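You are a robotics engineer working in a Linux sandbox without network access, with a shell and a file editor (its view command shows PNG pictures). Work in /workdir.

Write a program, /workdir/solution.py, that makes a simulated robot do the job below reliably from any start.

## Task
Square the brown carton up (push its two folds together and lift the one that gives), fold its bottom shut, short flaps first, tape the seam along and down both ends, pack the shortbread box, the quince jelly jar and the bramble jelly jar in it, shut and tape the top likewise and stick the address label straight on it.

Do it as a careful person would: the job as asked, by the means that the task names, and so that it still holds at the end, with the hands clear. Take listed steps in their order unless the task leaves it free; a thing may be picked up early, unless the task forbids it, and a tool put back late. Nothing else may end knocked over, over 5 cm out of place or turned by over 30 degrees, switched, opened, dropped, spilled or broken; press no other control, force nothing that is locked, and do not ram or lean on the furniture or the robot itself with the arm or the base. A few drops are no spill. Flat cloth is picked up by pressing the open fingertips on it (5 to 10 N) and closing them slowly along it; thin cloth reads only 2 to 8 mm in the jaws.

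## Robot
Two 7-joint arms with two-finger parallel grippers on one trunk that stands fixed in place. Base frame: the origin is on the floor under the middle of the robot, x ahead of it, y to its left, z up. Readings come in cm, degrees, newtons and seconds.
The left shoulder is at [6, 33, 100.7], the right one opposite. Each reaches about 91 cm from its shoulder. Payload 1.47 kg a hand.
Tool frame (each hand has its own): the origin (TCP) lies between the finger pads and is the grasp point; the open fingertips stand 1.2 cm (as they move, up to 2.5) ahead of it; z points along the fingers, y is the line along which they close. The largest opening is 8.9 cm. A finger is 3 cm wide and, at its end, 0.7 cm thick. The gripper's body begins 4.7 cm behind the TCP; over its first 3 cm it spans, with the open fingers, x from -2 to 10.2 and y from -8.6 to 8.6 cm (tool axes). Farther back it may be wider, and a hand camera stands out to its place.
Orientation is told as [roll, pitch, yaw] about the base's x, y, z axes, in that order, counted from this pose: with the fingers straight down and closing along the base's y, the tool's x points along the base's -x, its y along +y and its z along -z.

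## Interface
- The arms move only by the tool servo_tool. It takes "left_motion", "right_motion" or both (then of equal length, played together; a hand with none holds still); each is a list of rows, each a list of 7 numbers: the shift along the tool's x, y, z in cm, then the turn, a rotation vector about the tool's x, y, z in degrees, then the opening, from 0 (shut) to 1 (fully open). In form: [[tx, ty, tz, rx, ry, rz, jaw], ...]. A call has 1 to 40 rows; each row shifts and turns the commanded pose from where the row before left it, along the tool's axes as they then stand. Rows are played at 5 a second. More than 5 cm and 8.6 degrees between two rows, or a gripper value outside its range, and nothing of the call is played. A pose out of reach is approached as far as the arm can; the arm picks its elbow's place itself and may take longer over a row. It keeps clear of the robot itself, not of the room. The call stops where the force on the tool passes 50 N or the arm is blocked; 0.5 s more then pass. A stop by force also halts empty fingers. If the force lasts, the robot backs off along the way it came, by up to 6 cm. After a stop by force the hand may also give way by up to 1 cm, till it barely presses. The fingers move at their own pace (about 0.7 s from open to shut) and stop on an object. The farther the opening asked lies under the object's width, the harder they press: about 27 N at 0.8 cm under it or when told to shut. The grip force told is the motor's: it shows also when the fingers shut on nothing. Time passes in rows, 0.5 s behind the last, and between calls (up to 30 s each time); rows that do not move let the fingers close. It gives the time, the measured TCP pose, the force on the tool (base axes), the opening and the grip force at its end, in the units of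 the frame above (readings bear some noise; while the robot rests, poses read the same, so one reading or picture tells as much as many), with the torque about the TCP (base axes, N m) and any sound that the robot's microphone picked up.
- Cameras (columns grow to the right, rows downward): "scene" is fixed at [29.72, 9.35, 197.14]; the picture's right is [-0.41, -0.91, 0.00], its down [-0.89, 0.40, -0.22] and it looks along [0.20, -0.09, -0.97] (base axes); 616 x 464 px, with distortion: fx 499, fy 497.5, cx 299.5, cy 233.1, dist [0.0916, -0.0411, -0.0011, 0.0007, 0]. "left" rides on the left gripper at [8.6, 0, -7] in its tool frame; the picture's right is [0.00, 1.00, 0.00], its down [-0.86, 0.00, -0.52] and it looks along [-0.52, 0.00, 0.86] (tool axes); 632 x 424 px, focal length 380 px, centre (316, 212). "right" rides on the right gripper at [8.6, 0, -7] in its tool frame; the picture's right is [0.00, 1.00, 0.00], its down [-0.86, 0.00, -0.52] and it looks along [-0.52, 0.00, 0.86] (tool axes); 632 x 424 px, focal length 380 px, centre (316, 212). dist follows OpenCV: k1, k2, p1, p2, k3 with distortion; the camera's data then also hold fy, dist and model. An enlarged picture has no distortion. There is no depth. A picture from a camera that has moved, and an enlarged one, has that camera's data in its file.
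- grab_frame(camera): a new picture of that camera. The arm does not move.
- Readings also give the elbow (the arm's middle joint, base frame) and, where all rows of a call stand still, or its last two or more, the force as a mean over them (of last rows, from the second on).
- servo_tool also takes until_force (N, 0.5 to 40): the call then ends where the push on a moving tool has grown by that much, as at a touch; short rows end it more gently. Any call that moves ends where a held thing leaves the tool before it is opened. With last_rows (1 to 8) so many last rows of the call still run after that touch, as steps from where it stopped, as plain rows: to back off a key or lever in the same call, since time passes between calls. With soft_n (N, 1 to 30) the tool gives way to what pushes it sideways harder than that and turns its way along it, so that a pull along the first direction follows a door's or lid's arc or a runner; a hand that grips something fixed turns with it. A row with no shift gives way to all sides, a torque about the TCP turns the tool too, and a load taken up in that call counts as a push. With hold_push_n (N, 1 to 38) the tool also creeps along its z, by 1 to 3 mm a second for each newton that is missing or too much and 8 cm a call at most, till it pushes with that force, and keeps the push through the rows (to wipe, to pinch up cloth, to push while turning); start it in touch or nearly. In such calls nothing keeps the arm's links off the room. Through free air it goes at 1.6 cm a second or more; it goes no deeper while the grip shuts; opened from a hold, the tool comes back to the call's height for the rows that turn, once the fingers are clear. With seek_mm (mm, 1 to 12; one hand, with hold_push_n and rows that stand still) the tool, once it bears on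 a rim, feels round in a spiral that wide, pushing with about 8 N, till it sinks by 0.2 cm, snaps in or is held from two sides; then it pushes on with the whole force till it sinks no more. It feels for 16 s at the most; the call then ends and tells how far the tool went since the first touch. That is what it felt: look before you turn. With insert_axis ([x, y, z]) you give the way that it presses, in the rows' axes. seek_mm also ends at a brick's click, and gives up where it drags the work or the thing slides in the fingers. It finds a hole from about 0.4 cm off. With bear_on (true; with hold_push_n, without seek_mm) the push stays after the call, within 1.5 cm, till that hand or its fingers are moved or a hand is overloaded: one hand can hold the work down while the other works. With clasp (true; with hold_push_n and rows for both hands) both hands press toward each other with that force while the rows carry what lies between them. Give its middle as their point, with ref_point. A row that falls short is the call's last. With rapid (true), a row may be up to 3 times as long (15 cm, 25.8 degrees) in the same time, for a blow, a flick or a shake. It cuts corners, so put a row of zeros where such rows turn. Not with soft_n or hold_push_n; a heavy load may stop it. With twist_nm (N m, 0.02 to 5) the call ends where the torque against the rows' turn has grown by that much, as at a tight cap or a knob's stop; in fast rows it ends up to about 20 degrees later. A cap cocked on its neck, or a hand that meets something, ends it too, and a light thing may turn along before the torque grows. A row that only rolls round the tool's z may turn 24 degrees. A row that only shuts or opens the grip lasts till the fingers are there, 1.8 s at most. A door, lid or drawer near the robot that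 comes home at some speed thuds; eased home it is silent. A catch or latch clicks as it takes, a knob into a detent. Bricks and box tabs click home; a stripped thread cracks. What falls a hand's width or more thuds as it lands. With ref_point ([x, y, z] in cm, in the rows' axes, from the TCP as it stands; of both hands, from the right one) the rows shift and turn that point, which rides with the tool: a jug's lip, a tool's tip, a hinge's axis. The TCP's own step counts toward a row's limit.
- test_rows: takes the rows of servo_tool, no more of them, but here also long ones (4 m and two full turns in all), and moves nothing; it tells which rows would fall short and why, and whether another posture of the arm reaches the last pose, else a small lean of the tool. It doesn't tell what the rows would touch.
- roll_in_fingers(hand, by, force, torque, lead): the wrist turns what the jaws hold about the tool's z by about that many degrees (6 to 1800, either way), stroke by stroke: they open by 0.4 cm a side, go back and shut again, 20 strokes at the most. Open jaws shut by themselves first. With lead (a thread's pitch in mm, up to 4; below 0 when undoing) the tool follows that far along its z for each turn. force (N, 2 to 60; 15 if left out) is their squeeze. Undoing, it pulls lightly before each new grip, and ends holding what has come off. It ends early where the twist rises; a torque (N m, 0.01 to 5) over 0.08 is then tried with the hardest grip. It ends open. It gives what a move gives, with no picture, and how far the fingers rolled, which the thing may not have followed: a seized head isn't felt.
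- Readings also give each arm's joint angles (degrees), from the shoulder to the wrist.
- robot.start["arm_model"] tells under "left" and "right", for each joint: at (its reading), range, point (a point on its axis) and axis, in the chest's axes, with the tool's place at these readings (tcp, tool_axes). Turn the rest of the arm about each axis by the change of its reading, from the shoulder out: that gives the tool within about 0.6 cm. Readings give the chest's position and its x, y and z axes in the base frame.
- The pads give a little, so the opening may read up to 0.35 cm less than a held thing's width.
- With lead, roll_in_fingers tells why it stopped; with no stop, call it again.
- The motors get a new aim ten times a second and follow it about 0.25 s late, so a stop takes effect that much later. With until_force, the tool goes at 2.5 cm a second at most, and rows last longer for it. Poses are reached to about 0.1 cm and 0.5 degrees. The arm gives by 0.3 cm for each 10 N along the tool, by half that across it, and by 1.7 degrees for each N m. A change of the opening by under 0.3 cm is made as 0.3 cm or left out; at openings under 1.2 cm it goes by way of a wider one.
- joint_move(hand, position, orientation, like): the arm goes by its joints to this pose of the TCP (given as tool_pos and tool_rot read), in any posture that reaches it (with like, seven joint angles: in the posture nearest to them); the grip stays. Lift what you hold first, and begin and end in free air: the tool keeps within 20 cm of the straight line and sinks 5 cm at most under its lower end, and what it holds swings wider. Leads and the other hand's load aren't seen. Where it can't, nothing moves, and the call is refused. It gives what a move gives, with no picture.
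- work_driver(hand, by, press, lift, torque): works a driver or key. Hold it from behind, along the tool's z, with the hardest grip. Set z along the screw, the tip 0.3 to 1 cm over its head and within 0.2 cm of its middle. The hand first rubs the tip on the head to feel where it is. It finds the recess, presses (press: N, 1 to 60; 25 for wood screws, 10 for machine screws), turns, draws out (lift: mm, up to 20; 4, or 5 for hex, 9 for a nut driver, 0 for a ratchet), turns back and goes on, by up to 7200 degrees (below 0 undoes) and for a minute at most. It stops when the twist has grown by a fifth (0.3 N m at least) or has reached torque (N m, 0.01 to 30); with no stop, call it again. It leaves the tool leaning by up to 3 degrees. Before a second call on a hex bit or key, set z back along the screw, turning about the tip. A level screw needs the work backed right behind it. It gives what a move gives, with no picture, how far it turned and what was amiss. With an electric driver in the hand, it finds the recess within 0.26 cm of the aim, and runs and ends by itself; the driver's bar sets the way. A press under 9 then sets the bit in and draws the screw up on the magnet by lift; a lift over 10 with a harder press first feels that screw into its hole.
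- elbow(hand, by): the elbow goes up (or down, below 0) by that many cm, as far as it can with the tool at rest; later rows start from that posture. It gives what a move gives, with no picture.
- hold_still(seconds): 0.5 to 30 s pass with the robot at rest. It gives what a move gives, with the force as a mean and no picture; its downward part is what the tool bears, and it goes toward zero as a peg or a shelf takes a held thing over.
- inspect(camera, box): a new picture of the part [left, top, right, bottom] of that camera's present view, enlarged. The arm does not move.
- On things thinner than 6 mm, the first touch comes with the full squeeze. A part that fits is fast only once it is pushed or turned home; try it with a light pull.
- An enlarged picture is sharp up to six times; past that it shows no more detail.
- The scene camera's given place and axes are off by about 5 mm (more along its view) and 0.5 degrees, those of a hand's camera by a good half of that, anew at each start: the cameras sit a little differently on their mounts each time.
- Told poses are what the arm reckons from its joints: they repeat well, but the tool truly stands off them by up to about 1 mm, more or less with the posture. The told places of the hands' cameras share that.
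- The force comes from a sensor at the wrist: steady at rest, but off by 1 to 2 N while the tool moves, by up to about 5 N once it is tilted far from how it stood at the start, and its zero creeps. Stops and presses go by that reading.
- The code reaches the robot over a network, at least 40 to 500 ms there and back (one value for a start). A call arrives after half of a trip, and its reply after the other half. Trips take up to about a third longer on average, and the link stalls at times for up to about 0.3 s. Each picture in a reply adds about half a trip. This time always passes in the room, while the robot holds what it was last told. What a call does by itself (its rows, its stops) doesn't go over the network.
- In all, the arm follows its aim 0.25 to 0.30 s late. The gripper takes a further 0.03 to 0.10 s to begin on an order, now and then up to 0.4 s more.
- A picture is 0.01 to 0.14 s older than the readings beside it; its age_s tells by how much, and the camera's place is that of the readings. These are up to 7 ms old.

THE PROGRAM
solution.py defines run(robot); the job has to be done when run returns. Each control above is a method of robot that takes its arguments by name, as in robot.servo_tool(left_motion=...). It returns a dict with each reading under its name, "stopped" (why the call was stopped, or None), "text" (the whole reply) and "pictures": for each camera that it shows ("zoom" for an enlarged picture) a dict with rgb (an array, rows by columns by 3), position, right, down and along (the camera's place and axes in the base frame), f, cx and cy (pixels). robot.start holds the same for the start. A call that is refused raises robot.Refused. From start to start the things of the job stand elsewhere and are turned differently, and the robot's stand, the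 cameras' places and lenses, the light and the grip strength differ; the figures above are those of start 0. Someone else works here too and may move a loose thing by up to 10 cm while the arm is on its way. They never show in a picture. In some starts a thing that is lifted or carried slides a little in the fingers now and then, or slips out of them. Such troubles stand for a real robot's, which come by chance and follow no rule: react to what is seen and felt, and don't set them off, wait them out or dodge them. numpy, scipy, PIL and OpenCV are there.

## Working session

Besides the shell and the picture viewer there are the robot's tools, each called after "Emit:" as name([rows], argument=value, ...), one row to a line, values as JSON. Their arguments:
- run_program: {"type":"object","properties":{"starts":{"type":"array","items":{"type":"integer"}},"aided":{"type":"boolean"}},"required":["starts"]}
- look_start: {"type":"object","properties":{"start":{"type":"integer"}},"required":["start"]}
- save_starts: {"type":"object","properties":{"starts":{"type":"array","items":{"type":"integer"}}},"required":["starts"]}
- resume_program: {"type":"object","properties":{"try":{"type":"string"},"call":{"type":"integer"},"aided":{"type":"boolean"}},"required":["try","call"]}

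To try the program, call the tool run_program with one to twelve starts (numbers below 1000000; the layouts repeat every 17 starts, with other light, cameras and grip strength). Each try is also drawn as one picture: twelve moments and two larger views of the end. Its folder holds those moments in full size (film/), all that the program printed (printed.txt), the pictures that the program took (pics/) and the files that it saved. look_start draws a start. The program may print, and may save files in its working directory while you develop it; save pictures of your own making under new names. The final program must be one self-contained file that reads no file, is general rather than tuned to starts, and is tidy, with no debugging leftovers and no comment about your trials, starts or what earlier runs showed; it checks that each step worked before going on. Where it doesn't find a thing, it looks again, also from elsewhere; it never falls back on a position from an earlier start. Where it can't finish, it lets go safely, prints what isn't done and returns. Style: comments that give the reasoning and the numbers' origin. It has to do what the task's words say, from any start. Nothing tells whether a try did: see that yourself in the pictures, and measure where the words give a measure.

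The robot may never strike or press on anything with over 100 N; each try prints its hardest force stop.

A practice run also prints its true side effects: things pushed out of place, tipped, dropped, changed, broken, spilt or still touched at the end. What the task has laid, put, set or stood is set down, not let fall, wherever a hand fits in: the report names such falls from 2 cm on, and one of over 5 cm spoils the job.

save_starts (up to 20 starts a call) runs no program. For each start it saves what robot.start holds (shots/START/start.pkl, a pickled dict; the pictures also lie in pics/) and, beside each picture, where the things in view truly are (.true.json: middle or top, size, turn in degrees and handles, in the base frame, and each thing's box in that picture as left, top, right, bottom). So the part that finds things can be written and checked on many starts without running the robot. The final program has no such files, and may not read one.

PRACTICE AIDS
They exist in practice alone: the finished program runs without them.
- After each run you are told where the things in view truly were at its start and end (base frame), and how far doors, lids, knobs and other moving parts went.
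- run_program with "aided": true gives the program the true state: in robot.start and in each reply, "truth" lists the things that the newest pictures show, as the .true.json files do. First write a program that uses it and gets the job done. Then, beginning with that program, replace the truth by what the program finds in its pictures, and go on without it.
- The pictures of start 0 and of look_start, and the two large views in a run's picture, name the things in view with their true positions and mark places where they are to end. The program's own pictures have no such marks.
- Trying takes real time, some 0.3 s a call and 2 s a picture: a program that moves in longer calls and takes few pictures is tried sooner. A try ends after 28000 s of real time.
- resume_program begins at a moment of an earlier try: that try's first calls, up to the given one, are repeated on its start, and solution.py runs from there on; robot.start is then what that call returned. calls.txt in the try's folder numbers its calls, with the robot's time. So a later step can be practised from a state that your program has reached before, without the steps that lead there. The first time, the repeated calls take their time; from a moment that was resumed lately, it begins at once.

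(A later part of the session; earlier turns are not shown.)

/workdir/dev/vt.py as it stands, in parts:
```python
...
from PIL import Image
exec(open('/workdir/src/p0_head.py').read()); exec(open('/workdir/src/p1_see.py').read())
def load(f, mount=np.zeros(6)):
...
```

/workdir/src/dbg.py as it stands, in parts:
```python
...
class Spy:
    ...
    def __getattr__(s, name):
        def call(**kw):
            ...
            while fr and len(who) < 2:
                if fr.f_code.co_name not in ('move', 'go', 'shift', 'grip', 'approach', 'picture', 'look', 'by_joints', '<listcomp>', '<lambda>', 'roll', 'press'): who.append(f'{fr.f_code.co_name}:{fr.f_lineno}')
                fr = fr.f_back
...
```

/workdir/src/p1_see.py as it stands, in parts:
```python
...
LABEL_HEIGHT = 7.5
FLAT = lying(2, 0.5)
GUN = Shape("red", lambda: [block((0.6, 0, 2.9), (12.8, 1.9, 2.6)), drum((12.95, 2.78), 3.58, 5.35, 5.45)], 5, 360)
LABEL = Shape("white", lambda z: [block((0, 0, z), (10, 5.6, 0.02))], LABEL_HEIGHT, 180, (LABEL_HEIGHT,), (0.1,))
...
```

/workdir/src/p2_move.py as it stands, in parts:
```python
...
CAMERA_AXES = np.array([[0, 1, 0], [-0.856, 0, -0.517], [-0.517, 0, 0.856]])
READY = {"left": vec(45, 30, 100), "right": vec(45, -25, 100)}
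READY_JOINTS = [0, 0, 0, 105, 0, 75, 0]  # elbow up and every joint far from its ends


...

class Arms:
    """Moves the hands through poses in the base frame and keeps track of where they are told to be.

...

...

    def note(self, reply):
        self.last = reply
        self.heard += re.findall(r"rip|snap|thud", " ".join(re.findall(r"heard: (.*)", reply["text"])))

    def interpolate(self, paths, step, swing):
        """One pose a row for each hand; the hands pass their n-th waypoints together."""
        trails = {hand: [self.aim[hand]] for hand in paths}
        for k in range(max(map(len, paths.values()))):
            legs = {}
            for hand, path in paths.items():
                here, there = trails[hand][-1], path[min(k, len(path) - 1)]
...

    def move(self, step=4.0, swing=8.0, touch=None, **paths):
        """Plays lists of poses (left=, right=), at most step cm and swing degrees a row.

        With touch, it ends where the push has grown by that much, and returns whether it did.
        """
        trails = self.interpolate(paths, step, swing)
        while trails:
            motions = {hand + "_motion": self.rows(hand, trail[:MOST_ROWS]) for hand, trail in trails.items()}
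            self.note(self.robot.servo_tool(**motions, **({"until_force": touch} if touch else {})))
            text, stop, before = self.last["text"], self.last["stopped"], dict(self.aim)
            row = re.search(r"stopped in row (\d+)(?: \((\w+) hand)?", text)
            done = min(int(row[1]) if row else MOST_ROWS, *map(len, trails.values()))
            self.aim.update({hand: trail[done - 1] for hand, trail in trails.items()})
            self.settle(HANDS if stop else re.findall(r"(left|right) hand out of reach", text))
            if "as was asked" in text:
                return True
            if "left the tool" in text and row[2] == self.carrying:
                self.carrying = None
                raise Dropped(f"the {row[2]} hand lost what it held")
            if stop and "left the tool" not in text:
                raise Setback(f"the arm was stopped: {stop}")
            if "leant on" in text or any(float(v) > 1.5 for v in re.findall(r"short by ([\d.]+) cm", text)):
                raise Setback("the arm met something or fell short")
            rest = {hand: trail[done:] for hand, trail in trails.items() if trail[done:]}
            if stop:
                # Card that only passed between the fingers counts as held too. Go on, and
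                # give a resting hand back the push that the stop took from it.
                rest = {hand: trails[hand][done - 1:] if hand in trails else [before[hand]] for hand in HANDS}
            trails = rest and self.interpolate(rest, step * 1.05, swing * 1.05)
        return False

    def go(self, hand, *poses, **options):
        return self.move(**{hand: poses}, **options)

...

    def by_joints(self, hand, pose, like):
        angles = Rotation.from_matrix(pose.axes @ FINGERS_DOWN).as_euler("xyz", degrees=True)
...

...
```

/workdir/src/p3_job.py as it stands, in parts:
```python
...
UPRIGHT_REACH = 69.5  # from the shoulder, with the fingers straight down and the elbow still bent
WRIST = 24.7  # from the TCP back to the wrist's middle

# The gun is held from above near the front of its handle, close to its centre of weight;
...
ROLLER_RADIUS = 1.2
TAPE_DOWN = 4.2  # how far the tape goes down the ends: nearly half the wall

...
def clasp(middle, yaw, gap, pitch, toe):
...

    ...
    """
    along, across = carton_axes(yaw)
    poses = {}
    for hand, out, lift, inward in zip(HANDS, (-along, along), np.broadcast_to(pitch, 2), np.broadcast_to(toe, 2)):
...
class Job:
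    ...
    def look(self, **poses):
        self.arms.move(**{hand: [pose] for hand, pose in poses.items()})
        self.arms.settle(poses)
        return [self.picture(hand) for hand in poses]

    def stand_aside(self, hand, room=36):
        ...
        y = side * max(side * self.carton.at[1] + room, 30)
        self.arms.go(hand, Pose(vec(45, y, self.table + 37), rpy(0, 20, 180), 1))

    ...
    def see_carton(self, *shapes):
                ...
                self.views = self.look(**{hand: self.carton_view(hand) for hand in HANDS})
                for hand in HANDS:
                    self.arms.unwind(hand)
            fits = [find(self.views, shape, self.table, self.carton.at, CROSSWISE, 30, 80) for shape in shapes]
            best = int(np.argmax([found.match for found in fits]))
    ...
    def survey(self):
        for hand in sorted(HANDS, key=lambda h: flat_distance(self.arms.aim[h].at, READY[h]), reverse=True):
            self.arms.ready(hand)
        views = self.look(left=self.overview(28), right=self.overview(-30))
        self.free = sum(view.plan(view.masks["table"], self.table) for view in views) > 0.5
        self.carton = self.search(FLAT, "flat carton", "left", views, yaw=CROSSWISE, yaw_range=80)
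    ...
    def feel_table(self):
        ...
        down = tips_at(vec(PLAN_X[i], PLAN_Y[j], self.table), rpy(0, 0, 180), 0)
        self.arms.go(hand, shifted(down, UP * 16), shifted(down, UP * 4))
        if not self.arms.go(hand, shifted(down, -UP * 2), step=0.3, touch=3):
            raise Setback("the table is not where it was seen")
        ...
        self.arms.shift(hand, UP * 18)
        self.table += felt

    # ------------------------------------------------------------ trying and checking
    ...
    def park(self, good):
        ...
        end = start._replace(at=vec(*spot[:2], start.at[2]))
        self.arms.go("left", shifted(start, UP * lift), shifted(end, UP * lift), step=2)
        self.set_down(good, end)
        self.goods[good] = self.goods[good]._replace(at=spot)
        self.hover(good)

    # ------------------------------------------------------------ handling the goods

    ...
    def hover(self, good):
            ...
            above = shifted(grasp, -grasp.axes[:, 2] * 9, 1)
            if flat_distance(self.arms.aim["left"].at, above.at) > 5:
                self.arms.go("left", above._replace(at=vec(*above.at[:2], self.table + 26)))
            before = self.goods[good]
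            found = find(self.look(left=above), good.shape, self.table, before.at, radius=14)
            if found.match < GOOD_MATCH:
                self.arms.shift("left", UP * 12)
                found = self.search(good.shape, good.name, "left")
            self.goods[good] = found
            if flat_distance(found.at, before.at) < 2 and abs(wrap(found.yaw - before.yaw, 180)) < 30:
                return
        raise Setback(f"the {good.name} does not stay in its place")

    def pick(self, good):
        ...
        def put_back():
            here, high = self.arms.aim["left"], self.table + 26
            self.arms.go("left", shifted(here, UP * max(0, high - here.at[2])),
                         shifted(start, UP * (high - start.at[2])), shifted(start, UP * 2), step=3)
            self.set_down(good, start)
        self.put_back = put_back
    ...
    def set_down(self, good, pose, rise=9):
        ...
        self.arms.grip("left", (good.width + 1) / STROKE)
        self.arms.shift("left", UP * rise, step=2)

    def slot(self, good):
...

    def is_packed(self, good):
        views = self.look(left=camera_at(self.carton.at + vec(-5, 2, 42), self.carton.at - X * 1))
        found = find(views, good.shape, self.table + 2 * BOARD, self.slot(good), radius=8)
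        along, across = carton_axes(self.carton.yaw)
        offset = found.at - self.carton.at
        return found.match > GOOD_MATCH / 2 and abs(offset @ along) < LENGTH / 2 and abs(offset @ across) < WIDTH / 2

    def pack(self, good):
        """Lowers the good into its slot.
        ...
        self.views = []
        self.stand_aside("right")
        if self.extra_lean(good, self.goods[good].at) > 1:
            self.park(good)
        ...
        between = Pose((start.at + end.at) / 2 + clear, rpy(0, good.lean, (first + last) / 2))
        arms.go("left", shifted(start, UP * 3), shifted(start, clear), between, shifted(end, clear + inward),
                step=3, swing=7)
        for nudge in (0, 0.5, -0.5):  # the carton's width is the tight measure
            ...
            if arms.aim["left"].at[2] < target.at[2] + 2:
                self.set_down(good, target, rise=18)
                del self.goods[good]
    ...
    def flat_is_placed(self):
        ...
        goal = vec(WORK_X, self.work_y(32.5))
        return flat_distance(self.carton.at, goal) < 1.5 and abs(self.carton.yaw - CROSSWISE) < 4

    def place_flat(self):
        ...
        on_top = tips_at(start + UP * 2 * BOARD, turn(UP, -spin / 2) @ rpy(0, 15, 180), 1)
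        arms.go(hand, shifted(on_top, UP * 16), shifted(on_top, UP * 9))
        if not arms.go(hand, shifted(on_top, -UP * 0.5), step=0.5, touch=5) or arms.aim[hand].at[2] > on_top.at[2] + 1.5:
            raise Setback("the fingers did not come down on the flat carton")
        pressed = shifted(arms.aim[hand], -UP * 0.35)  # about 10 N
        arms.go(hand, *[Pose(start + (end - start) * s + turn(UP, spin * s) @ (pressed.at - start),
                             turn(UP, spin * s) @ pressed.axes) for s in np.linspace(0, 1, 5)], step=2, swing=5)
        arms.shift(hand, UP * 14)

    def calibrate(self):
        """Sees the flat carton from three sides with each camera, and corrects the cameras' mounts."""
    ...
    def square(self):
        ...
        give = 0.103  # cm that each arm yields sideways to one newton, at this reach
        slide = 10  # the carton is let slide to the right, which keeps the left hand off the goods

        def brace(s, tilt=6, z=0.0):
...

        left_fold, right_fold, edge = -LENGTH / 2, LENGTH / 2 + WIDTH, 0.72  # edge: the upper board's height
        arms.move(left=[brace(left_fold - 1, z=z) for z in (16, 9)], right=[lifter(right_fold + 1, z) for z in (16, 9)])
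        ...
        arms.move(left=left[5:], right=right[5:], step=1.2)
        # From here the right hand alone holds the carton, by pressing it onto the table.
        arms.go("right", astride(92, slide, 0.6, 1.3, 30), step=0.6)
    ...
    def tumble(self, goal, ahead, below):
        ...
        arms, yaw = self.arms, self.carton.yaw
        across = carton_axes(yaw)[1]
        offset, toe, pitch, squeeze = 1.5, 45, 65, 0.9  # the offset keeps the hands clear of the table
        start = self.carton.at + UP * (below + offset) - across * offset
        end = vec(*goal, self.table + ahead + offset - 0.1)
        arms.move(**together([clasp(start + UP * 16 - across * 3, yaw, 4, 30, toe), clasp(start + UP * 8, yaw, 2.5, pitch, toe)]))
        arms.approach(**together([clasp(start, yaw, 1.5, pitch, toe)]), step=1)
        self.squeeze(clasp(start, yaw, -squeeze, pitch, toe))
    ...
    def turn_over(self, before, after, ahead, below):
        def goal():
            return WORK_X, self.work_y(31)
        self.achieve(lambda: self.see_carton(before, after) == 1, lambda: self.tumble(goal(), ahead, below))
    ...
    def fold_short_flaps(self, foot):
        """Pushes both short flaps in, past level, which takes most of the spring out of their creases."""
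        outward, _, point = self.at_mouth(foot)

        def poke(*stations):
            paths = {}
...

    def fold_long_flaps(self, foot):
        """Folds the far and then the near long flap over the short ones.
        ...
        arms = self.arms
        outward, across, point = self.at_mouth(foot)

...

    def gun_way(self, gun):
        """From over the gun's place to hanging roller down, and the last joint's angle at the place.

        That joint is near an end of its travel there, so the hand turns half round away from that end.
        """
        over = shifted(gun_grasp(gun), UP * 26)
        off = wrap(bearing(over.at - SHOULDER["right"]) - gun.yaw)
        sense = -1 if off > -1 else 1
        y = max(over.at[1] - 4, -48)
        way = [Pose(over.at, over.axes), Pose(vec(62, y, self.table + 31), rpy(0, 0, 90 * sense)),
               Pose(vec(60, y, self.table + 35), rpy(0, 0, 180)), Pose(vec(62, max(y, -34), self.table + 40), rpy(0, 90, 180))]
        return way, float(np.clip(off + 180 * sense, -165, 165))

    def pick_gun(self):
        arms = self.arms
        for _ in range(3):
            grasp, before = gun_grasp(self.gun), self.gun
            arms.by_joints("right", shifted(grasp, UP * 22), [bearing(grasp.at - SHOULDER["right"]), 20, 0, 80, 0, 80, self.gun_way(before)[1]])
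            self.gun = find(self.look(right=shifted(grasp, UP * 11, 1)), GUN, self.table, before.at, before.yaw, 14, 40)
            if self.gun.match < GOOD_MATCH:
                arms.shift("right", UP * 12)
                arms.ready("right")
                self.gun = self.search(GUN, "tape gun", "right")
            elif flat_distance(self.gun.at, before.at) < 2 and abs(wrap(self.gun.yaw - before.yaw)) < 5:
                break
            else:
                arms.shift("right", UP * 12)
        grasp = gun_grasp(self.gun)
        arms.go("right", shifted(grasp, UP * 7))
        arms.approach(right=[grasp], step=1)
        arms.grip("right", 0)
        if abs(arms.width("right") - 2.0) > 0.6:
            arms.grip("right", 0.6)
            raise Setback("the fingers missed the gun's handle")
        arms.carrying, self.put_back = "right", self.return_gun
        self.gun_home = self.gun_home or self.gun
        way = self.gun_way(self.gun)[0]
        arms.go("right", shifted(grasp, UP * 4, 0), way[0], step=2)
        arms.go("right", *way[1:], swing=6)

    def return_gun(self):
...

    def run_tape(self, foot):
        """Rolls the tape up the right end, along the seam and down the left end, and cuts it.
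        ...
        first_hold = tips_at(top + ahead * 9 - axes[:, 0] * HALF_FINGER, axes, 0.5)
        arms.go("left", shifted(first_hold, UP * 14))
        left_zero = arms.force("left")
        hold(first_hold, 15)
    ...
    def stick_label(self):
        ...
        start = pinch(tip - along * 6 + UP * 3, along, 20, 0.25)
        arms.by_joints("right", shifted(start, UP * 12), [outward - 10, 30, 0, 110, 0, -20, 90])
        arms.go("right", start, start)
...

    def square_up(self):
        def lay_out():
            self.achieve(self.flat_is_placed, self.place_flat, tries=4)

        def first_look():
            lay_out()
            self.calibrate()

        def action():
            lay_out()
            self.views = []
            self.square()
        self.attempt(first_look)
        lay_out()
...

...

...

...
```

```bash
cd /workdir; src/lg 066:2 84 92 j | cut -c1-200; grep -E "fold_short" runs/066_start0/log.txt | head -4 | cut -c1-200; echo; src/lg 066:14 90 112 | cut -c1-170; src/lg 066:5 44 68 | cut -c1-140
```

```text
84 [192] fold_short_flaps:1093 L 60.2,20.4,99.7 F -0,-1,-0 w0.0 j 9,15,-12,100,45,74,70 R 60.2,-10.3,99.7 F -1,0,1 w0.0 j -20,19,34,100,34,59,85
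85 [195] fold_short_flaps:1094 L 60.3,19.9,94.7 F -0,-0,-0 w0.0 j 9,18,-11,104,48,68,66 R 60.2,-9.8,94.6 F -1,0,0 w0.0 j -18,22,33,104,35,53,82
86 [199] fold_short_flaps:1095 L 60.2,12.2,90.3 F 0,-1,-0 w0.0 j 14,22,-7,106,52,58,67 R 60.2,-2.0,90.4 F -1,0,1 w0.0 j -10,30,35,103,32,42,87
87 [203] fold_short_flaps:1096 L 60.2,21.5,103.7 F -0,-1,-0 w0.0 j 7,14,-12,96,44,79,73 R 60.2,-11.5,103.7 F -0,1,0 w0.0 j -20,16,32,97,34,65,87
88 [206] see_carton:660 L 42.9,18.1,109.5 F 0,1,0 w8.9 j 18,-50,5,161,-3,17,35 R 42.9,-8.2,109.6 F 0,1,0 w8.8 j -0,-45,38,152,25,17,29
89 PIC v089_left see_carton:660
90 PIC v090_right see_carton:660
   FIT card lv10.6 [90, 0, 0] -> [60.41, -1.54] -87.7 [86.0, 0.0, 7.0, 1.0, 8.0, 0.0, 1.0, 0.0, -0.0] m0.92
   FIT card lv10.6 [90, 0, 55] -> [60.42, -1.52] -87.6 [86.0, 0.0, 55.0, 2.0, 55.0, 0.0, 1.0, 0.0, -0.0] m0.79
   TRUE [54.2, -1.2, 84.6] -88.0 90 bw=95 lbf=8 lw=85 rbf=25 rw=85
91 [214] fold_short_flaps:1093 L 59.8,13.8,99.6 F -0,-1,-1 w0.0 j 11,14,-5,103,46,66,78 R 61.0,-17.0,99.5 F -0,0,0 w0.0 j -20,19,26,97,34,68,78
92 [216] fold_short_flaps:1094 L 59.8,13.4,94.7 F -0,-1,-0 w0.0 j 11,17,-4,106,48,61,73 R 60.9,-16.4,94.5 F -0,0,0 w0.0 j -21,23,29,102,34,61,75
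68 [161] fold_short_flaps:1093 L 59.9,20.1,99.7 F 1,-0,0 w0.0 j -0,14,-2,101,43,72,72 R 60.2,-10.8,99.6 F 0,0,-0 w0.0 j -10,17,22,100,38,62,82
69 [164] fold_short_flaps:1094 L 59.9,19.6,94.6 F 0,-0,0 w0.0 j 0,17,-1,105,45,66,68 R 60.1,-10.2,94.6 F 0,0,-0 w0.0 j -9,20,22,104,40,56,78
70 [167] fold_short_flaps:1095 L 60.0,11.7,90.6 F 0,-1,3 w0.0 j 6,21,3,106,48,56,70 R 60.2,-2.3,90.7 F 1,1,3 w0.0 j -1,27,24,102,40,46,82
71 [171] fold_short_flaps:1096 L 60.0,21.1,103.7 F 0,-1,0 w0.0 j -1,13,-2,97,42,77,75 R 60.2,-11.8,103.7 F -0,0,-0 w0.0 j -9,15,19,96,38,68,85

90 [159] square:982 L 62.9,9.7,77.7 F 1,0,0 w4.4 R 61.1,-24.7,78.5 F -0,0,-0 w6.0
91 [160] square:983 L 62.9,9.7,76.6 F 1,0,0 w4.4 R 61.1,-24.7,77.3 F -0,0,-0 w6.0
92 [163] square:985 L 63.4,8.2,76.6 F -1,27,8 w4.5 R 61.6,-23.4,77.2 F -2,-26,0 w6.7
93 [166] square:986 L 63.4,8.3,76.6 F -1,28,8 w4.5 R 61.8,-22.6,81.0 F -2,-24,6 w6.7
94 [168] square:996 L 62.9,2.1,76.5 F 2,9,-1 w4.5 R 61.5,-24.9,87.4 F 0,-6,9 w4.3
95 [171] square:997 L 62.6,-0.6,76.8 F 1,1,0 w4.4 R 61.3,-23.7,88.0 F -0,-2,2 w3.6 stopped in row 6 (right hand): the held thing left the tool
96 [171] square:997 L 62.5,-0.8,76.8 F 2,4,1 w4.4 R 61.2,-23.3,87.9 F -0,-2,1 w3.5
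97 [173] square:999 R 61.3,-23.1,87.7 F -6,-2,19 w3.8
98 [176] square:1000 L 62.6,5.3,96.5 F 0,0,-0 w4.4
99 [179] square:1001 L 45.0,20.4,102.0 F 0,0,-0 w4.4
100 [180] square:1003 R 61.4,-20.5,86.8 F 0,0,5 w3.6
101 [181] square:1003 R 61.4,-18.2,85.6 F -0,-0,1 w3.5
102 [183] square:1003 R 61.7,-15.8,84.6 F -3,-3,10 w3.6
103 [184] square:1005 R 61.4,-18.1,85.8 F 0,-0,1 w3.5 stopped in row 3 (right hand): the held thing left the tool
104 [188] square:1005 L 45.0,20.3,101.9 F 0,0,-0 w4.4 R 60.9,-28.1,100.4 F -1,0,0 w3.5
105 [190] see_carton:660 L 44.4,-0.6,109.6 F 1,-0,-0 w8.9 R 44.4,-26.8,109.6 F 0,-0,-1 w8.8
106 PIC v106_left see_carton:660
107 PIC v107_right see_carton:660
108 [194] ready:548 L 45.0,30.0,100.0 F 1,0,-0 w8.9
   FIT card lv0.7 [2, 0, 0] -> [61.34, -13.85] -2.9 [2.0, 0.0, 0.0, 0.0, 0.0, 0.0, 0.0, 0.0, -0.0] m0.56
   FIT card lv6.5 [88, 0, 0] -> [61.74, -13.35] -92.9 [79.0, -0.0, -0.0, -0.0, -0.0, 0.0, 0.0, 0.0, -1.0] m0.94
   TRUE [61.8, -13.3, 74.2] -93.0 0 bw=100 lw=80 rw=80
   MOUNTS 73.95 ([0.14, -0.2, -0.19], [0.25, 0.13, -0.39]) ([-0.37, 0.03, -0.02], [-0.12, 0.11, 0.19])
===== 2 folding the bottom call 108
   FIT card lv6.5 [88, 0, 0] -> [61.74, -13.35] -92.9 [79.0, -0.0, -0.0, -0.0, -0.0, 0.0, 0.0, 0.0, -1.0] m0.94
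   FIT card lv10.6 [90, 0, 0] -> [57.54, -13.28] -92.9 [90.0, 0.0, 0.0, -10.0, -7.0, -1.0, -2.0, 0.0, -1.0] m0.34
109 [202] tumble:1021 L 60.5,2.9,90.1 F 2,1,-0 w3.6 R 58.8,-29.4,90.2 F -0,0,-1 w3.5
110 [205] tumble:1022 L 60.5,2.2,84.0 F 2,1,-1 w3.6 R 58.9,-28.8,84.5 F -0,-1,2 w3.6 stopped in row 8 (right hand): the force on the tool changed by as much as was asked;
!!  Setback something was in the way ['achieve:707', '<lambda>:1048', 'tumble:1022', 'approach:517']
111 [208] withdraw:735 L 58.0,5.2,102.0 F 2,1,-1 w3.6
112 [211] withdraw:735 R 56.2,-31.2,101.9 F -0,1,-1 w3.5
44 [82] hover:832 L 57.5,2.4,100.1 F 0,-0,0 w8.8
45 [84] hover:834 L 57.5,2.4,89.6 F -0,-0,0 w8.8
46 PIC v046_left hover:834
   FIT red lv5.5 [] -> [58.08, 1.36] -7.9 [] m0.91
47 [86] pick:847 L 57.2,1.9,87.6 F 0,-0,0 w7.2
48 [90] pick:848 L 58.0,1.4,80.6 F 0,-0,0 w7.2
49 [91] pick:849 L 58.1,1.3,80.6 F -0,-0,0 w3.2
50 [93] pick:851 L 58.1,1.3,80.6 F 0,-0,0 w8.8
!!  Setback the fingers missed the quince jelly jar ['achieve:707', '<lambda>:796', 'park:799', 'pick:852']
51 [96] withdraw:735 L 57.5,1.7,102.0 F -0,-0,0 w8.8
52 [98] withdraw:735 R 57.8,-50.1,102.0 F 0,0,-0 w0.0
53 [99] ready:548 L 45.0,30.0,100.0 F 0,-0,0 w8.8
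54 [101] ready:548 R 45.0,-24.9,99.9 F 0,0,-0 w0.0
55 [104] hover:832 L 56.9,2.0,99.9 F -0,-0,0 w8.8
56 [106] hover:834 L 56.9,2.0,89.5 F -0,-0,0 w8.8
57 PIC v057_left hover:834
   FIT red lv5.5 [] -> [66.25, 0.13] 0.9 [] m0.56
58 [109] hover:836 L 56.9,1.9,101.3 F 0,-0,0 w8.8
59 [112] search:643 L 46.9,29.9,112.9 F -0,-0,-0 w8.8
60 PIC v060_left search:643
   FIT red lv5.5 [] -> [66.64, 0.86] 1.9 [] m1.00
61 [116] hover:832 L 65.5,1.6,100.0 F -1,-0,0 w8.8
62 [118] hover:834 L 65.6,1.6,89.5 F -0,-0,0 w8.8
63 PIC v063_left hover:834
   FIT red lv5.5 [] -> [66.25, 0.29] 2.0 [] m0.88
64 [120] pick:847 L 65.4,0.7,87.6 F -0,-0,-0 w7.2
65 [124] pick:848 L 66.2,0.2,80.6 F -0,-0,0 w7.2
66 [126] pick:849 L 66.3,0.3,80.7 F 1,2,3 w4.4
67 [131] park:803 L 65.5,30.0,88.5 F -0,-0,-2 w4.4
   HELD 68 quince jelly jar [-0.6, 0.0, 3.6] tilt 0 [65.4, 30.0, 84.8] -50.0
```

```bash
cd /workdir
python - <<'EOF'
p='src/p2_move.py'; s=open(p).read()
s=s.replace('''READY = {"left": vec(45, 30, 100), "right": vec(45, -25, 100)}
READY_JOINTS = [0, 0, 0, 105, 0, 75, 0]  # elbow up and every joint far from its ends
''','''READY = {"left": vec(55, 31, 106), "right": vec(55, -31, 106)}  # 10 cm above the tallest carton
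EASY_JOINTS = (0, 10, 0, 100, 0, 70, 0)  # elbow up and every joint far from its ends
# From the arm's model: upper arm and forearm (65) less a margin, and the wrist's middle,
# which lies behind the TCP and beside the tool's axis.
ARM, WRIST, WRIST_OFFSET = 63.0, 24.7, 7.6
''')
s=s.replace('''class Arms:
''','''def within_reach(hand, pose):
    """The pose, drawn in toward the shoulder as far as the arm needs."""
    wrist = pose.at - pose.axes[:, 2] * WRIST - SHOULDER[hand]
    beyond = math.hypot(*wrist[:2]) - WRIST_OFFSET - math.sqrt(ARM ** 2 - wrist[2] ** 2)
    return shifted(pose, -heading(bearing(wrist)) * max(0, beyond))


class Arms:
''')
a=s.index('    def move(self, step=4.0'); b=s.index('    def go(self, hand')
s=s[:a]+'''    def move(self, step=4.0, swing=8.0, touch=None, **paths):
        """Plays lists of poses (left=, right=), at most step cm and swing degrees a row.

        With touch, it ends where the push has grown by that much, and returns whether it did.
        """
        trails, shortfalls = self.interpolate(paths, step, swing), 0
        while trails:
            motions = {hand + "_motion": self.rows(hand, trail[:MOST_ROWS]) for hand, trail in trails.items()}
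            before = dict(self.aim)
            stop = self.note(self.robot.servo_tool(**motions, **({"until_force": touch} if touch else {})))
            text = self.last["text"]
            row = re.search(r"(?:stopped in|as far as the arm can:) row (\\d+)", text)
            done = min(int(row[1]) if row else MOST_ROWS, *map(len, trails.values()))
            self.aim.update({hand: trail[done - 1] for hand, trail in trails.items()})
            short = re.findall(r"(left|right) hand out of reach", text)
            self.settle(HANDS if stop else short)
            shortfalls += bool(short)
            if "as was asked" in text:
                return True
            if stop and "left the tool" not in text:
                raise Setback(f"the arm was stopped: {stop}")
            if "leant on" in text or shortfalls > 2:
                raise Setback("the arm met something or fell short")
            rest = {hand: trail[done:] for hand, trail in trails.items() if trail[done:]}
            if stop:
                # Card that only passed between the fingers counts as held too. Go on, and
                # give a resting hand back the push that the stop took from it.
                rest = {hand: trails[hand][done - 1:] if hand in trails else [before[hand]] for hand in HANDS}
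            trails = rest and self.interpolate(rest, step * 1.05, swing * 1.05)
        return False

'''+s[b:]
s=s.replace('''        self.heard += re.findall(r"rip|snap|thud", " ".join(re.findall(r"heard: (.*)", reply["text"])))
''','''        self.heard += re.findall(r"rip|snap|thud", " ".join(re.findall(r"heard: (.*)", reply["text"])))
        hand = self.carrying
        if hand and re.search(rf"\\({hand} hand\\): the held thing left|^(?!.*hand\\)).*held thing left", reply["stopped"] or ""):
            self.carrying = None
            self.settle()
            raise Dropped(f"the {hand} hand lost what it held")
        return reply["stopped"]
''')
s=s.replace('''    def note(self, reply):
''','''    def note(self, reply):
        """Takes in a move's reply, and returns why it was stopped, if it was."""
''')
a=s.index('    def by_joints(self')
s=s[:a]+'''    def travel(self, hand, pose, like=EASY_JOINTS):
        """A long way through free air. It goes by the joints, which rows would wind up to their ends."""
        pose = within_reach(hand, pose)
        angles = Rotation.from_matrix(pose.axes @ FINGERS_DOWN).as_euler("xyz", degrees=True)
        try:
            stop = self.note(self.robot.joint_move(hand=hand, position=pose.at.tolist(), orientation=angles.tolist(),
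                                                   like=[float(q) for q in like]))
        except self.robot.Refused as refusal:
            raise Setback(f"the {hand} arm finds no way: {refusal}") from None
        self.settle(HANDS if stop else [hand])
        if stop:
            raise Setback(f"the arm was stopped: {stop}")
        if pose.jaw not in (None, self.aim[hand].jaw):
            self.grip(hand, pose.jaw)

    def ready(self, hand):
        if np.linalg.norm(self.aim[hand].at - READY[hand]) > 1:
            self.travel(hand, Pose(READY[hand], rpy(0, 0, 180)))
'''
open(p,'w').write(s)

p='src/p3_job.py'; s=open(p).read()
s=s.replace('''WRIST = 24.7  # from the TCP back to the wrist's middle
''','')
s=s.replace('''        self.arms.move(**{hand: [pose] for hand, pose in poses.items()})
        self.arms.settle(poses)
        return [self.picture(hand) for hand in poses]
''','''        """A picture from each of these poses; the hands then go back to their starting posture."""
        views = []
        for hand, pose in poses.items():
            self.arms.ready("right" if hand == "left" else "left")
            self.arms.travel(hand, pose)
            views.append(self.picture(hand))
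        self.arms.ready(hand)
        return views
''')
s=s.replace('''                for hand in HANDS:
                    self.arms.unwind(hand)
''','')
s=s.replace('''self.arms.go(hand, Pose(vec(45, y, self.table + 37), rpy(0, 20, 180), 1))''','''self.arms.travel(hand, Pose(vec(48, y, self.table + 37), rpy(0, 10, 180)))''')
# hover
s=s.replace('''            if flat_distance(self.arms.aim["left"].at, above.at) > 5:
                self.arms.go("left", above._replace(at=vec(*above.at[:2], self.table + 26)))
            before = self.goods[good]
            found = find(self.look(left=above), good.shape, self.table, before.at, radius=14)
''','''            here = self.arms.aim["left"]
            if flat_distance(here.at, above.at) > 5 or np.trace(here.axes.T @ above.axes) < 2:  # turned by 60
                self.arms.go("left", within_reach("left", shifted(here, UP * max(0, self.table + 24 - here.at[2]))))
                self.arms.travel("left", above._replace(at=vec(*above.at[:2], self.table + 26)))
            self.arms.go("left", within_reach("left", above))
            before = self.goods[good]
            found = find([self.picture("left")], good.shape, self.table, before.at, radius=14)
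''')
s=s.replace('''                self.arms.shift("left", UP * 12)
                found = self.search(good.shape, good.name, "left")
            self.goods[good] = found
            if flat_distance(found.at, before.at) < 2 and abs(wrap(found.yaw - before.yaw, 180)) < 30:
                return
''','''                self.arms.go("left", within_reach("left", shifted(above, UP * 10)))
                self.goods[good] = self.search(good.shape, good.name, "left")
                continue
            self.goods[good] = found
            if flat_distance(found.at, before.at) < 2 and abs(wrap(found.yaw - before.yaw, 180)) < 30:
                return
''')
s=s.replace('''        self.arms.go("left", shifted(start, UP * lift), shifted(end, UP * lift), step=2)
''','''        self.arms.go("left", within_reach("left", shifted(start, UP * lift)), shifted(end, UP * lift), step=2)
''')
s=s.replace('''        self.goods[good] = self.goods[good]._replace(at=spot)
        self.hover(good)
''','''        self.goods[good] = self.goods[good]._replace(at=spot)
        self.hover(good)
        self.arms.go("left", within_reach("left", shifted(self.arms.aim["left"], UP * 8)))
''')
s=s.replace('''        self.arms.shift("left", UP * rise, step=2)
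''','''        self.arms.go("left", within_reach("left", shifted(self.arms.aim["left"], UP * rise)), step=2)
''')
s=s.replace('''            self.arms.go("left", shifted(here, UP * max(0, high - here.at[2])),
                         shifted(start, UP * (high - start.at[2])), shifted(start, UP * 2), step=3)
''','''            way = shifted(here, UP * max(0, high - here.at[2])), shifted(start, UP * (high - start.at[2])), shifted(start, UP * 2)
            self.arms.go("left", *[within_reach("left", pose) for pose in way], step=3)
''')
a=s.index('    def is_packed(self, good):'); b=s.index('    def pack(self, good):')
s=s[:a]+'''    def is_packed(self, good):
        """Whether the good's colour shows in the carton's mouth, on a patch of 3 square cm at least."""
        view, = self.look(left=camera_at(self.carton.at + vec(-4, 2, 44), self.carton.at))
        mouth = block((0, 0, 2 * SHUT_END), (LENGTH, WIDTH, 0)) @ turn(UP, self.carton.yaw).T + self.carton.at
        pixels = np.sum(silhouette(view.size, [view.project(mouth)]) & view.masks[good.shape.colour])
        return pixels * (40 / view.focal) ** 2 > 3

'''+s[b:]
s=s.replace('''        self.stand_aside("right")
        if self.extra_lean(good, self.goods[good].at) > 1:''','''        if good not in self.goods:
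            self.goods[good] = self.search(good.shape, good.name, "left")
        if self.extra_lean(good, self.goods[good].at) > 1:''')
s=s.replace('''        arms.go("left", shifted(start, UP * 3), shifted(start, clear), between, shifted(end, clear + inward),
                step=3, swing=7)''','''        way = shifted(start, UP * 3), shifted(start, clear), between, shifted(end, clear + inward)
        arms.go("left", *[within_reach("left", pose) for pose in way], step=3, swing=7)''')
s=s.replace('''            self.achieve(lambda: good not in self.goods and self.is_packed(good), lambda: self.pack(good))
''','''            self.achieve(lambda: self.is_packed(good), lambda: self.pack(good))
            self.goods.pop(good, None)
''')
s=s.replace('''self.set_down(good, target, rise=18)''','''self.set_down(good, target, rise=20)''')
# flat
s=s.replace('''< 1.5 and abs(self.carton.yaw - CROSSWISE) < 4''','''< 1.5 and abs(self.carton.yaw - CROSSWISE) < 7''')
s=s.replace('''        arms.go(hand, shifted(on_top, UP * 16), shifted(on_top, UP * 9))
''','''        arms.travel(hand, shifted(on_top, UP * 18))
        arms.go(hand, shifted(on_top, UP * 9))
        zero = arms.force(hand)
''')
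s=s.replace('''        pressed = shifted(arms.aim[hand], -UP * 0.35)  # about 10 N
''','''        arms.press(hand, UP, 13, zero)  # both fingertips have to bear, to turn it
        pressed = arms.aim[hand]
''')
s=s.replace('''        arms.shift(hand, UP * 14)

    def calibrate''','''        arms.shift(hand, UP * 16)

    def calibrate''')
s=s.replace('''        self.arms.go(hand, shifted(down, UP * 16), shifted(down, UP * 4))
''','''        self.arms.travel(hand, shifted(down, UP * 18))
        self.arms.go(hand, shifted(down, UP * 4))
''')
s=s.replace('''        self.table += felt
''','''        self.arms.ready(hand)
        self.table += felt
''')
# square
a=s.index('        left_fold, right_fold, edge = '); b=s.index('        # From here the right hand alone holds')
s=s[:a]+'''        def station(skew, slack=0.0, up=0.0):
            """Both hands at that skew. The push that it takes falls as the walls rise."""
            force, slid, tilt, gap = (np.interp(skew, (25, 35, 45, 65, 85), column) for column in (
                (17, 12, 10, 8, 6), vec(0, 0.1, 0.3, 0.7, 1) * slide, (14, 18, 22, 28, 30), (6, 5.5, 5, 4, 3.5)))
            push = -slack or force * give
            lean = max(6, skew - 64)  # the brace leans away from the rising wall
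            rise = 2 * HALF_FINGER * sind(lean) * cosd(skew) / sind(skew) if skew > 60 else 0
            return {"left": brace(slid + left_fold + push + rise - 0.3 * sind(skew), lean, up),
                    "right": astride(skew, slid, push, -up, tilt, gap)}

        def flat_station(angle, push, up=0.0):
            return {"left": brace(left_fold + push, z=up),
                    "right": lifter(LENGTH / 2 + WIDTH * cosd(angle) - push, 2 * BOARD + WIDTH * sind(angle) + up)}

        if first < 10:
            arms.move(**together([flat_station(0, -1, up) for up in (16, 9)]))
            arms.approach(**together([flat_station(0, -1, 1.2)]), step=1)
            arms.move(**together([flat_station(0, -1, 0.05)]), step=0.6)
            push = 26 * give  # the pad has to carry the fold by friction alone at first
            arms.move(**together([flat_station(0, push)]), step=0.6)
            arms.move(**together([flat_station(angle, push) for angle in (8, 16)]), step=0.5)
        else:  # an earlier attempt has left it half open
            arms.move(**together([station(first, 2, up) for up in (18, 9)]))
            arms.approach(**together([station(first, 2, 1.2)]), step=1)
            arms.move(**together([station(first, 1.5, 0.05)]), step=0.6)
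        # The jaws lag behind the arms, so each stretch is a call of its own.
        for stretch in ((25, 35, 45, 55, 65), (75, 85, 92)):
            if stretch[-1] > first:
                arms.move(**together([station(skew) for skew in stretch if skew > first]), step=1.2)
'''+s[b:]
s=s.replace('''        slide = 10  # the carton is let slide to the right, which keeps the left hand off the goods
''','''        first, left_fold = self.carton.form[0], -LENGTH / 2
        slide = 10 if first < 10 else 0  # it is let slide to the right, to keep the left hand off the goods
''')
a=s.index('    def square_up(self):'); b=s.index('    def stand_upright(self):')
s=s[:a]+'''    def square_up(self):
        def lay_out():
            self.achieve(self.flat_is_placed, self.place_flat, tries=4)

        def first_look():
            lay_out()
            self.calibrate()

        def action():
            if self.carton.form[0] < 10:
                lay_out()
            self.square()

        def squared():
            self.see_carton(FLAT, lying(45, 20), SQUARED)
            return self.carton.form[0] > 72  # the clasp and the short flaps do the rest
        self.attempt(first_look)
        self.achieve(squared, action, tries=4)

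    def fold_bottom(self):
        self.turn_over(SQUARED, standing(OPEN_END), OPEN_END, SIDE)
        self.fold_shut(OPEN_END)

'''+s[b:]
# tumble
s=s.replace('''        across = carton_axes(yaw)[1]
        offset, toe''','''        along, across = carton_axes(yaw)
        offset, toe''')
s=s.replace('''        start = self.carton.at + UP * (below + offset) - across * offset
''','''        start = self.carton.at + UP * (below + offset) - across * offset
        if below == SIDE:  # on its side it may still lean
            start += along * (below + offset) * cosd(self.carton.form[0])
''')
s=s.replace('''clasp(start + UP * 16 - across * 3, yaw, 4, 30, toe), clasp(start + UP * 8, yaw, 2.5, pitch, toe)''','''clasp(start + UP * 16 - across * 3, yaw, 4, 30, toe), clasp(start + UP * 8, yaw, 3, pitch, toe)''')
s=s.replace('''arms.approach(**together([clasp(start, yaw, 1.5, pitch, toe)]), step=1)''','''arms.approach(**together([clasp(start, yaw, 2, pitch, toe)]), step=1)''')
s=s.replace('''            return WORK_X, self.work_y(31)''','''            return WORK_X + 1, self.work_y(31)  # it settles a little toward the robot''')
# short flaps
a=s.index('        def poke(*stations):'); b=s.index('    def fold_long_flaps(self, foot):')
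s=s[:a]+'''        def poke(angle, r, up=0.0):
            """Both hands' shut fingertips on the flaps at that angle, r from the creases."""
            off = BOARD + 0.65 * abs(cosd(angle + 20))  # the board, and half the fingertips
            s, z = LENGTH / 2 - r * sind(angle) + off * cosd(angle), r * cosd(angle) + off * sind(angle) + up
            return {hand: tips_at(point(hand, s, 0, z), frame(-UP * cosd(20) - out * sind(20), across), 0)
                    for hand, out in outward.items()}
        self.arms.move(**together([poke(-30, 6, 12), poke(-30, 6, 6)]))
        self.arms.approach(**together([poke(-25, 6)]), step=1)
        # The fingertips slide toward the creases, so that their friction holds the carton down.
        self.arms.move(**together([poke(angle, r) for angle, r in ((-5, 5.5), (15, 4.9), (30, 4.5), (45, 4.2), (60, 4.0),
                                                                   (80, 3.9), (100, 3.9), (110, 3.9))]), step=0.8)
        self.arms.move(**together([poke(110, 3.9, 6), poke(-20, 6, 6), poke(-30, 6, 12)]), step=1.5)

'''+s[b:]
s=s.replace('''        outward, _, point = self.at_mouth(foot)''','''        outward, across, point = self.at_mouth(foot)''')
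# gun
a=s.index('    def gun_way(self, gun):'); b=s.index('    def run_tape(self, foot):')
s=s[:a]+'''    def gun_way(self, gun):
        """From over the gun's place till it points at the robot, and the arm's posture at the place.

        The last joint is near an end of its travel there, so the hand turns half round away from that end.
        """
        over = within_reach("right", shifted(gun_grasp(gun), UP * 24, 0))
        outward = bearing(over.at - SHOULDER["right"])
        off = wrap(outward - gun.yaw)
        sense = -1 if off > -1 else 1
        y = max(over.at[1] - 4, -48)
        way = [over, Pose(vec(62, y, self.table + 30), rpy(0, 0, 90 * sense)), Pose(vec(60, y, self.table + 35), rpy(0, 0, 180))]
        return way, (outward, 20, 0, 80, 0, 80, np.clip(off + 180 * sense, -165, 165))

    def pick_gun(self):
        arms = self.arms
        for _ in range(4):
            before = self.gun
            arms.travel("right", shifted(gun_grasp(before), UP * 22, 1), self.gun_way(before)[1])
            arms.go("right", shifted(gun_grasp(before), UP * 11, 1))
            self.gun = find([self.picture("right")], GUN, self.table, before.at, before.yaw, 14, 40)
            seen = self.gun.match > GOOD_MATCH
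            if seen and flat_distance(self.gun.at, before.at) < 2 and abs(wrap(self.gun.yaw - before.yaw)) < 10:
                break
            arms.shift("right", UP * 11)
            if not seen:
                self.gun = self.search(GUN, "tape gun", "right")
        else:
            raise Setback("the tape gun does not stay in its place")
        grasp = gun_grasp(self.gun)
        arms.go("right", shifted(grasp, UP * 7))
        arms.approach(right=[grasp], step=1)
        arms.grip("right", 0)
        if abs(arms.width("right") - 2.0) > 0.6:
            arms.grip("right", 0.6)
            raise Setback("the fingers missed the gun's handle")
        arms.carrying, self.put_back = "right", self.return_gun
        self.gun_home = self.gun_home or self.gun
        way = self.gun_way(self.gun)[0]
        arms.go("right", shifted(grasp, UP * 4), way[0], step=2)
        arms.go("right", *way[1:], swing=6)

    def return_gun(self):
        """Lays the gun down where it was first taken up, from wherever the hand is."""
        arms, grasp, here = self.arms, gun_grasp(self.gun_home), self.arms.aim["right"]
        way = self.gun_way(self.gun_home)[0]
        if here.axes[2, 2] > -0.9:  # the gun hangs, at the carton
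            arms.shift("right", UP * max(0, self.table + 46 - here.at[2]))
            arms.travel("right", way[-1])
        else:
            way = way[:1 + np.argmax([np.trace(pose.axes.T @ here.axes) for pose in way])]
        arms.go("right", *way[::-1], swing=6)
        arms.go("right", shifted(grasp, UP * 7), step=2)
        arms.go("right", shifted(grasp, -UP * 0.3), step=0.4, touch=10)  # enough to level it if it droops
        arms.carrying = None
        arms.grip("right", 0.6)
        arms.shift("right", UP * 22)
        arms.ready("right")
        self.gun = self.gun_home

'''+s[b:]
s=s.replace('''        arms.go("left", shifted(first_hold, UP * 14))
''','''        arms.travel("right", gun_at(-wall - 8, 11, 25), TAPING_JOINTS)
        arms.travel("left", shifted(first_hold, UP * 16))
''')
s=s.replace('''TAPE_DOWN = 4.2''','''TAPING_JOINTS = (-40, 45, 50, 105, -30, -45, 15)  # the wrist bent back: it then gets along the whole seam
TAPE_DOWN = 4.2''')
s=s.replace('''arms.by_joints("right", shifted(start, UP * 12), [outward - 10, 30, 0, 110, 0, -20, 90])''','''arms.travel("right", shifted(start, UP * 12), (outward - 10, 30, 0, 110, 0, -20, 90))''')
open(p,'w').write(s)
p='src/p1_see.py'; s=open(p).read()
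s=s.replace('''FLAT = lying(2, 0.5)
''','''FLAT, SQUARED = lying(2, 0.5), lying(85, 5)
''')
open(p,'w').write(s)
p='src/dbg.py'; s=open(p).read()
s=s.replace("'by_joints',","'travel', 'ready',")
open(p,'w').write(s)
EOF
grep -n "by_joints\|self.views = \[\]\|unwind" src/p3_job.py
```

```text
59:        self.views = []  # the newest pictures of the carton, while it has not been touched since
157:                self.views = []
172:                self.views = []
346:        self.views = []
818:            self.views = []
834:        self.views = []
```

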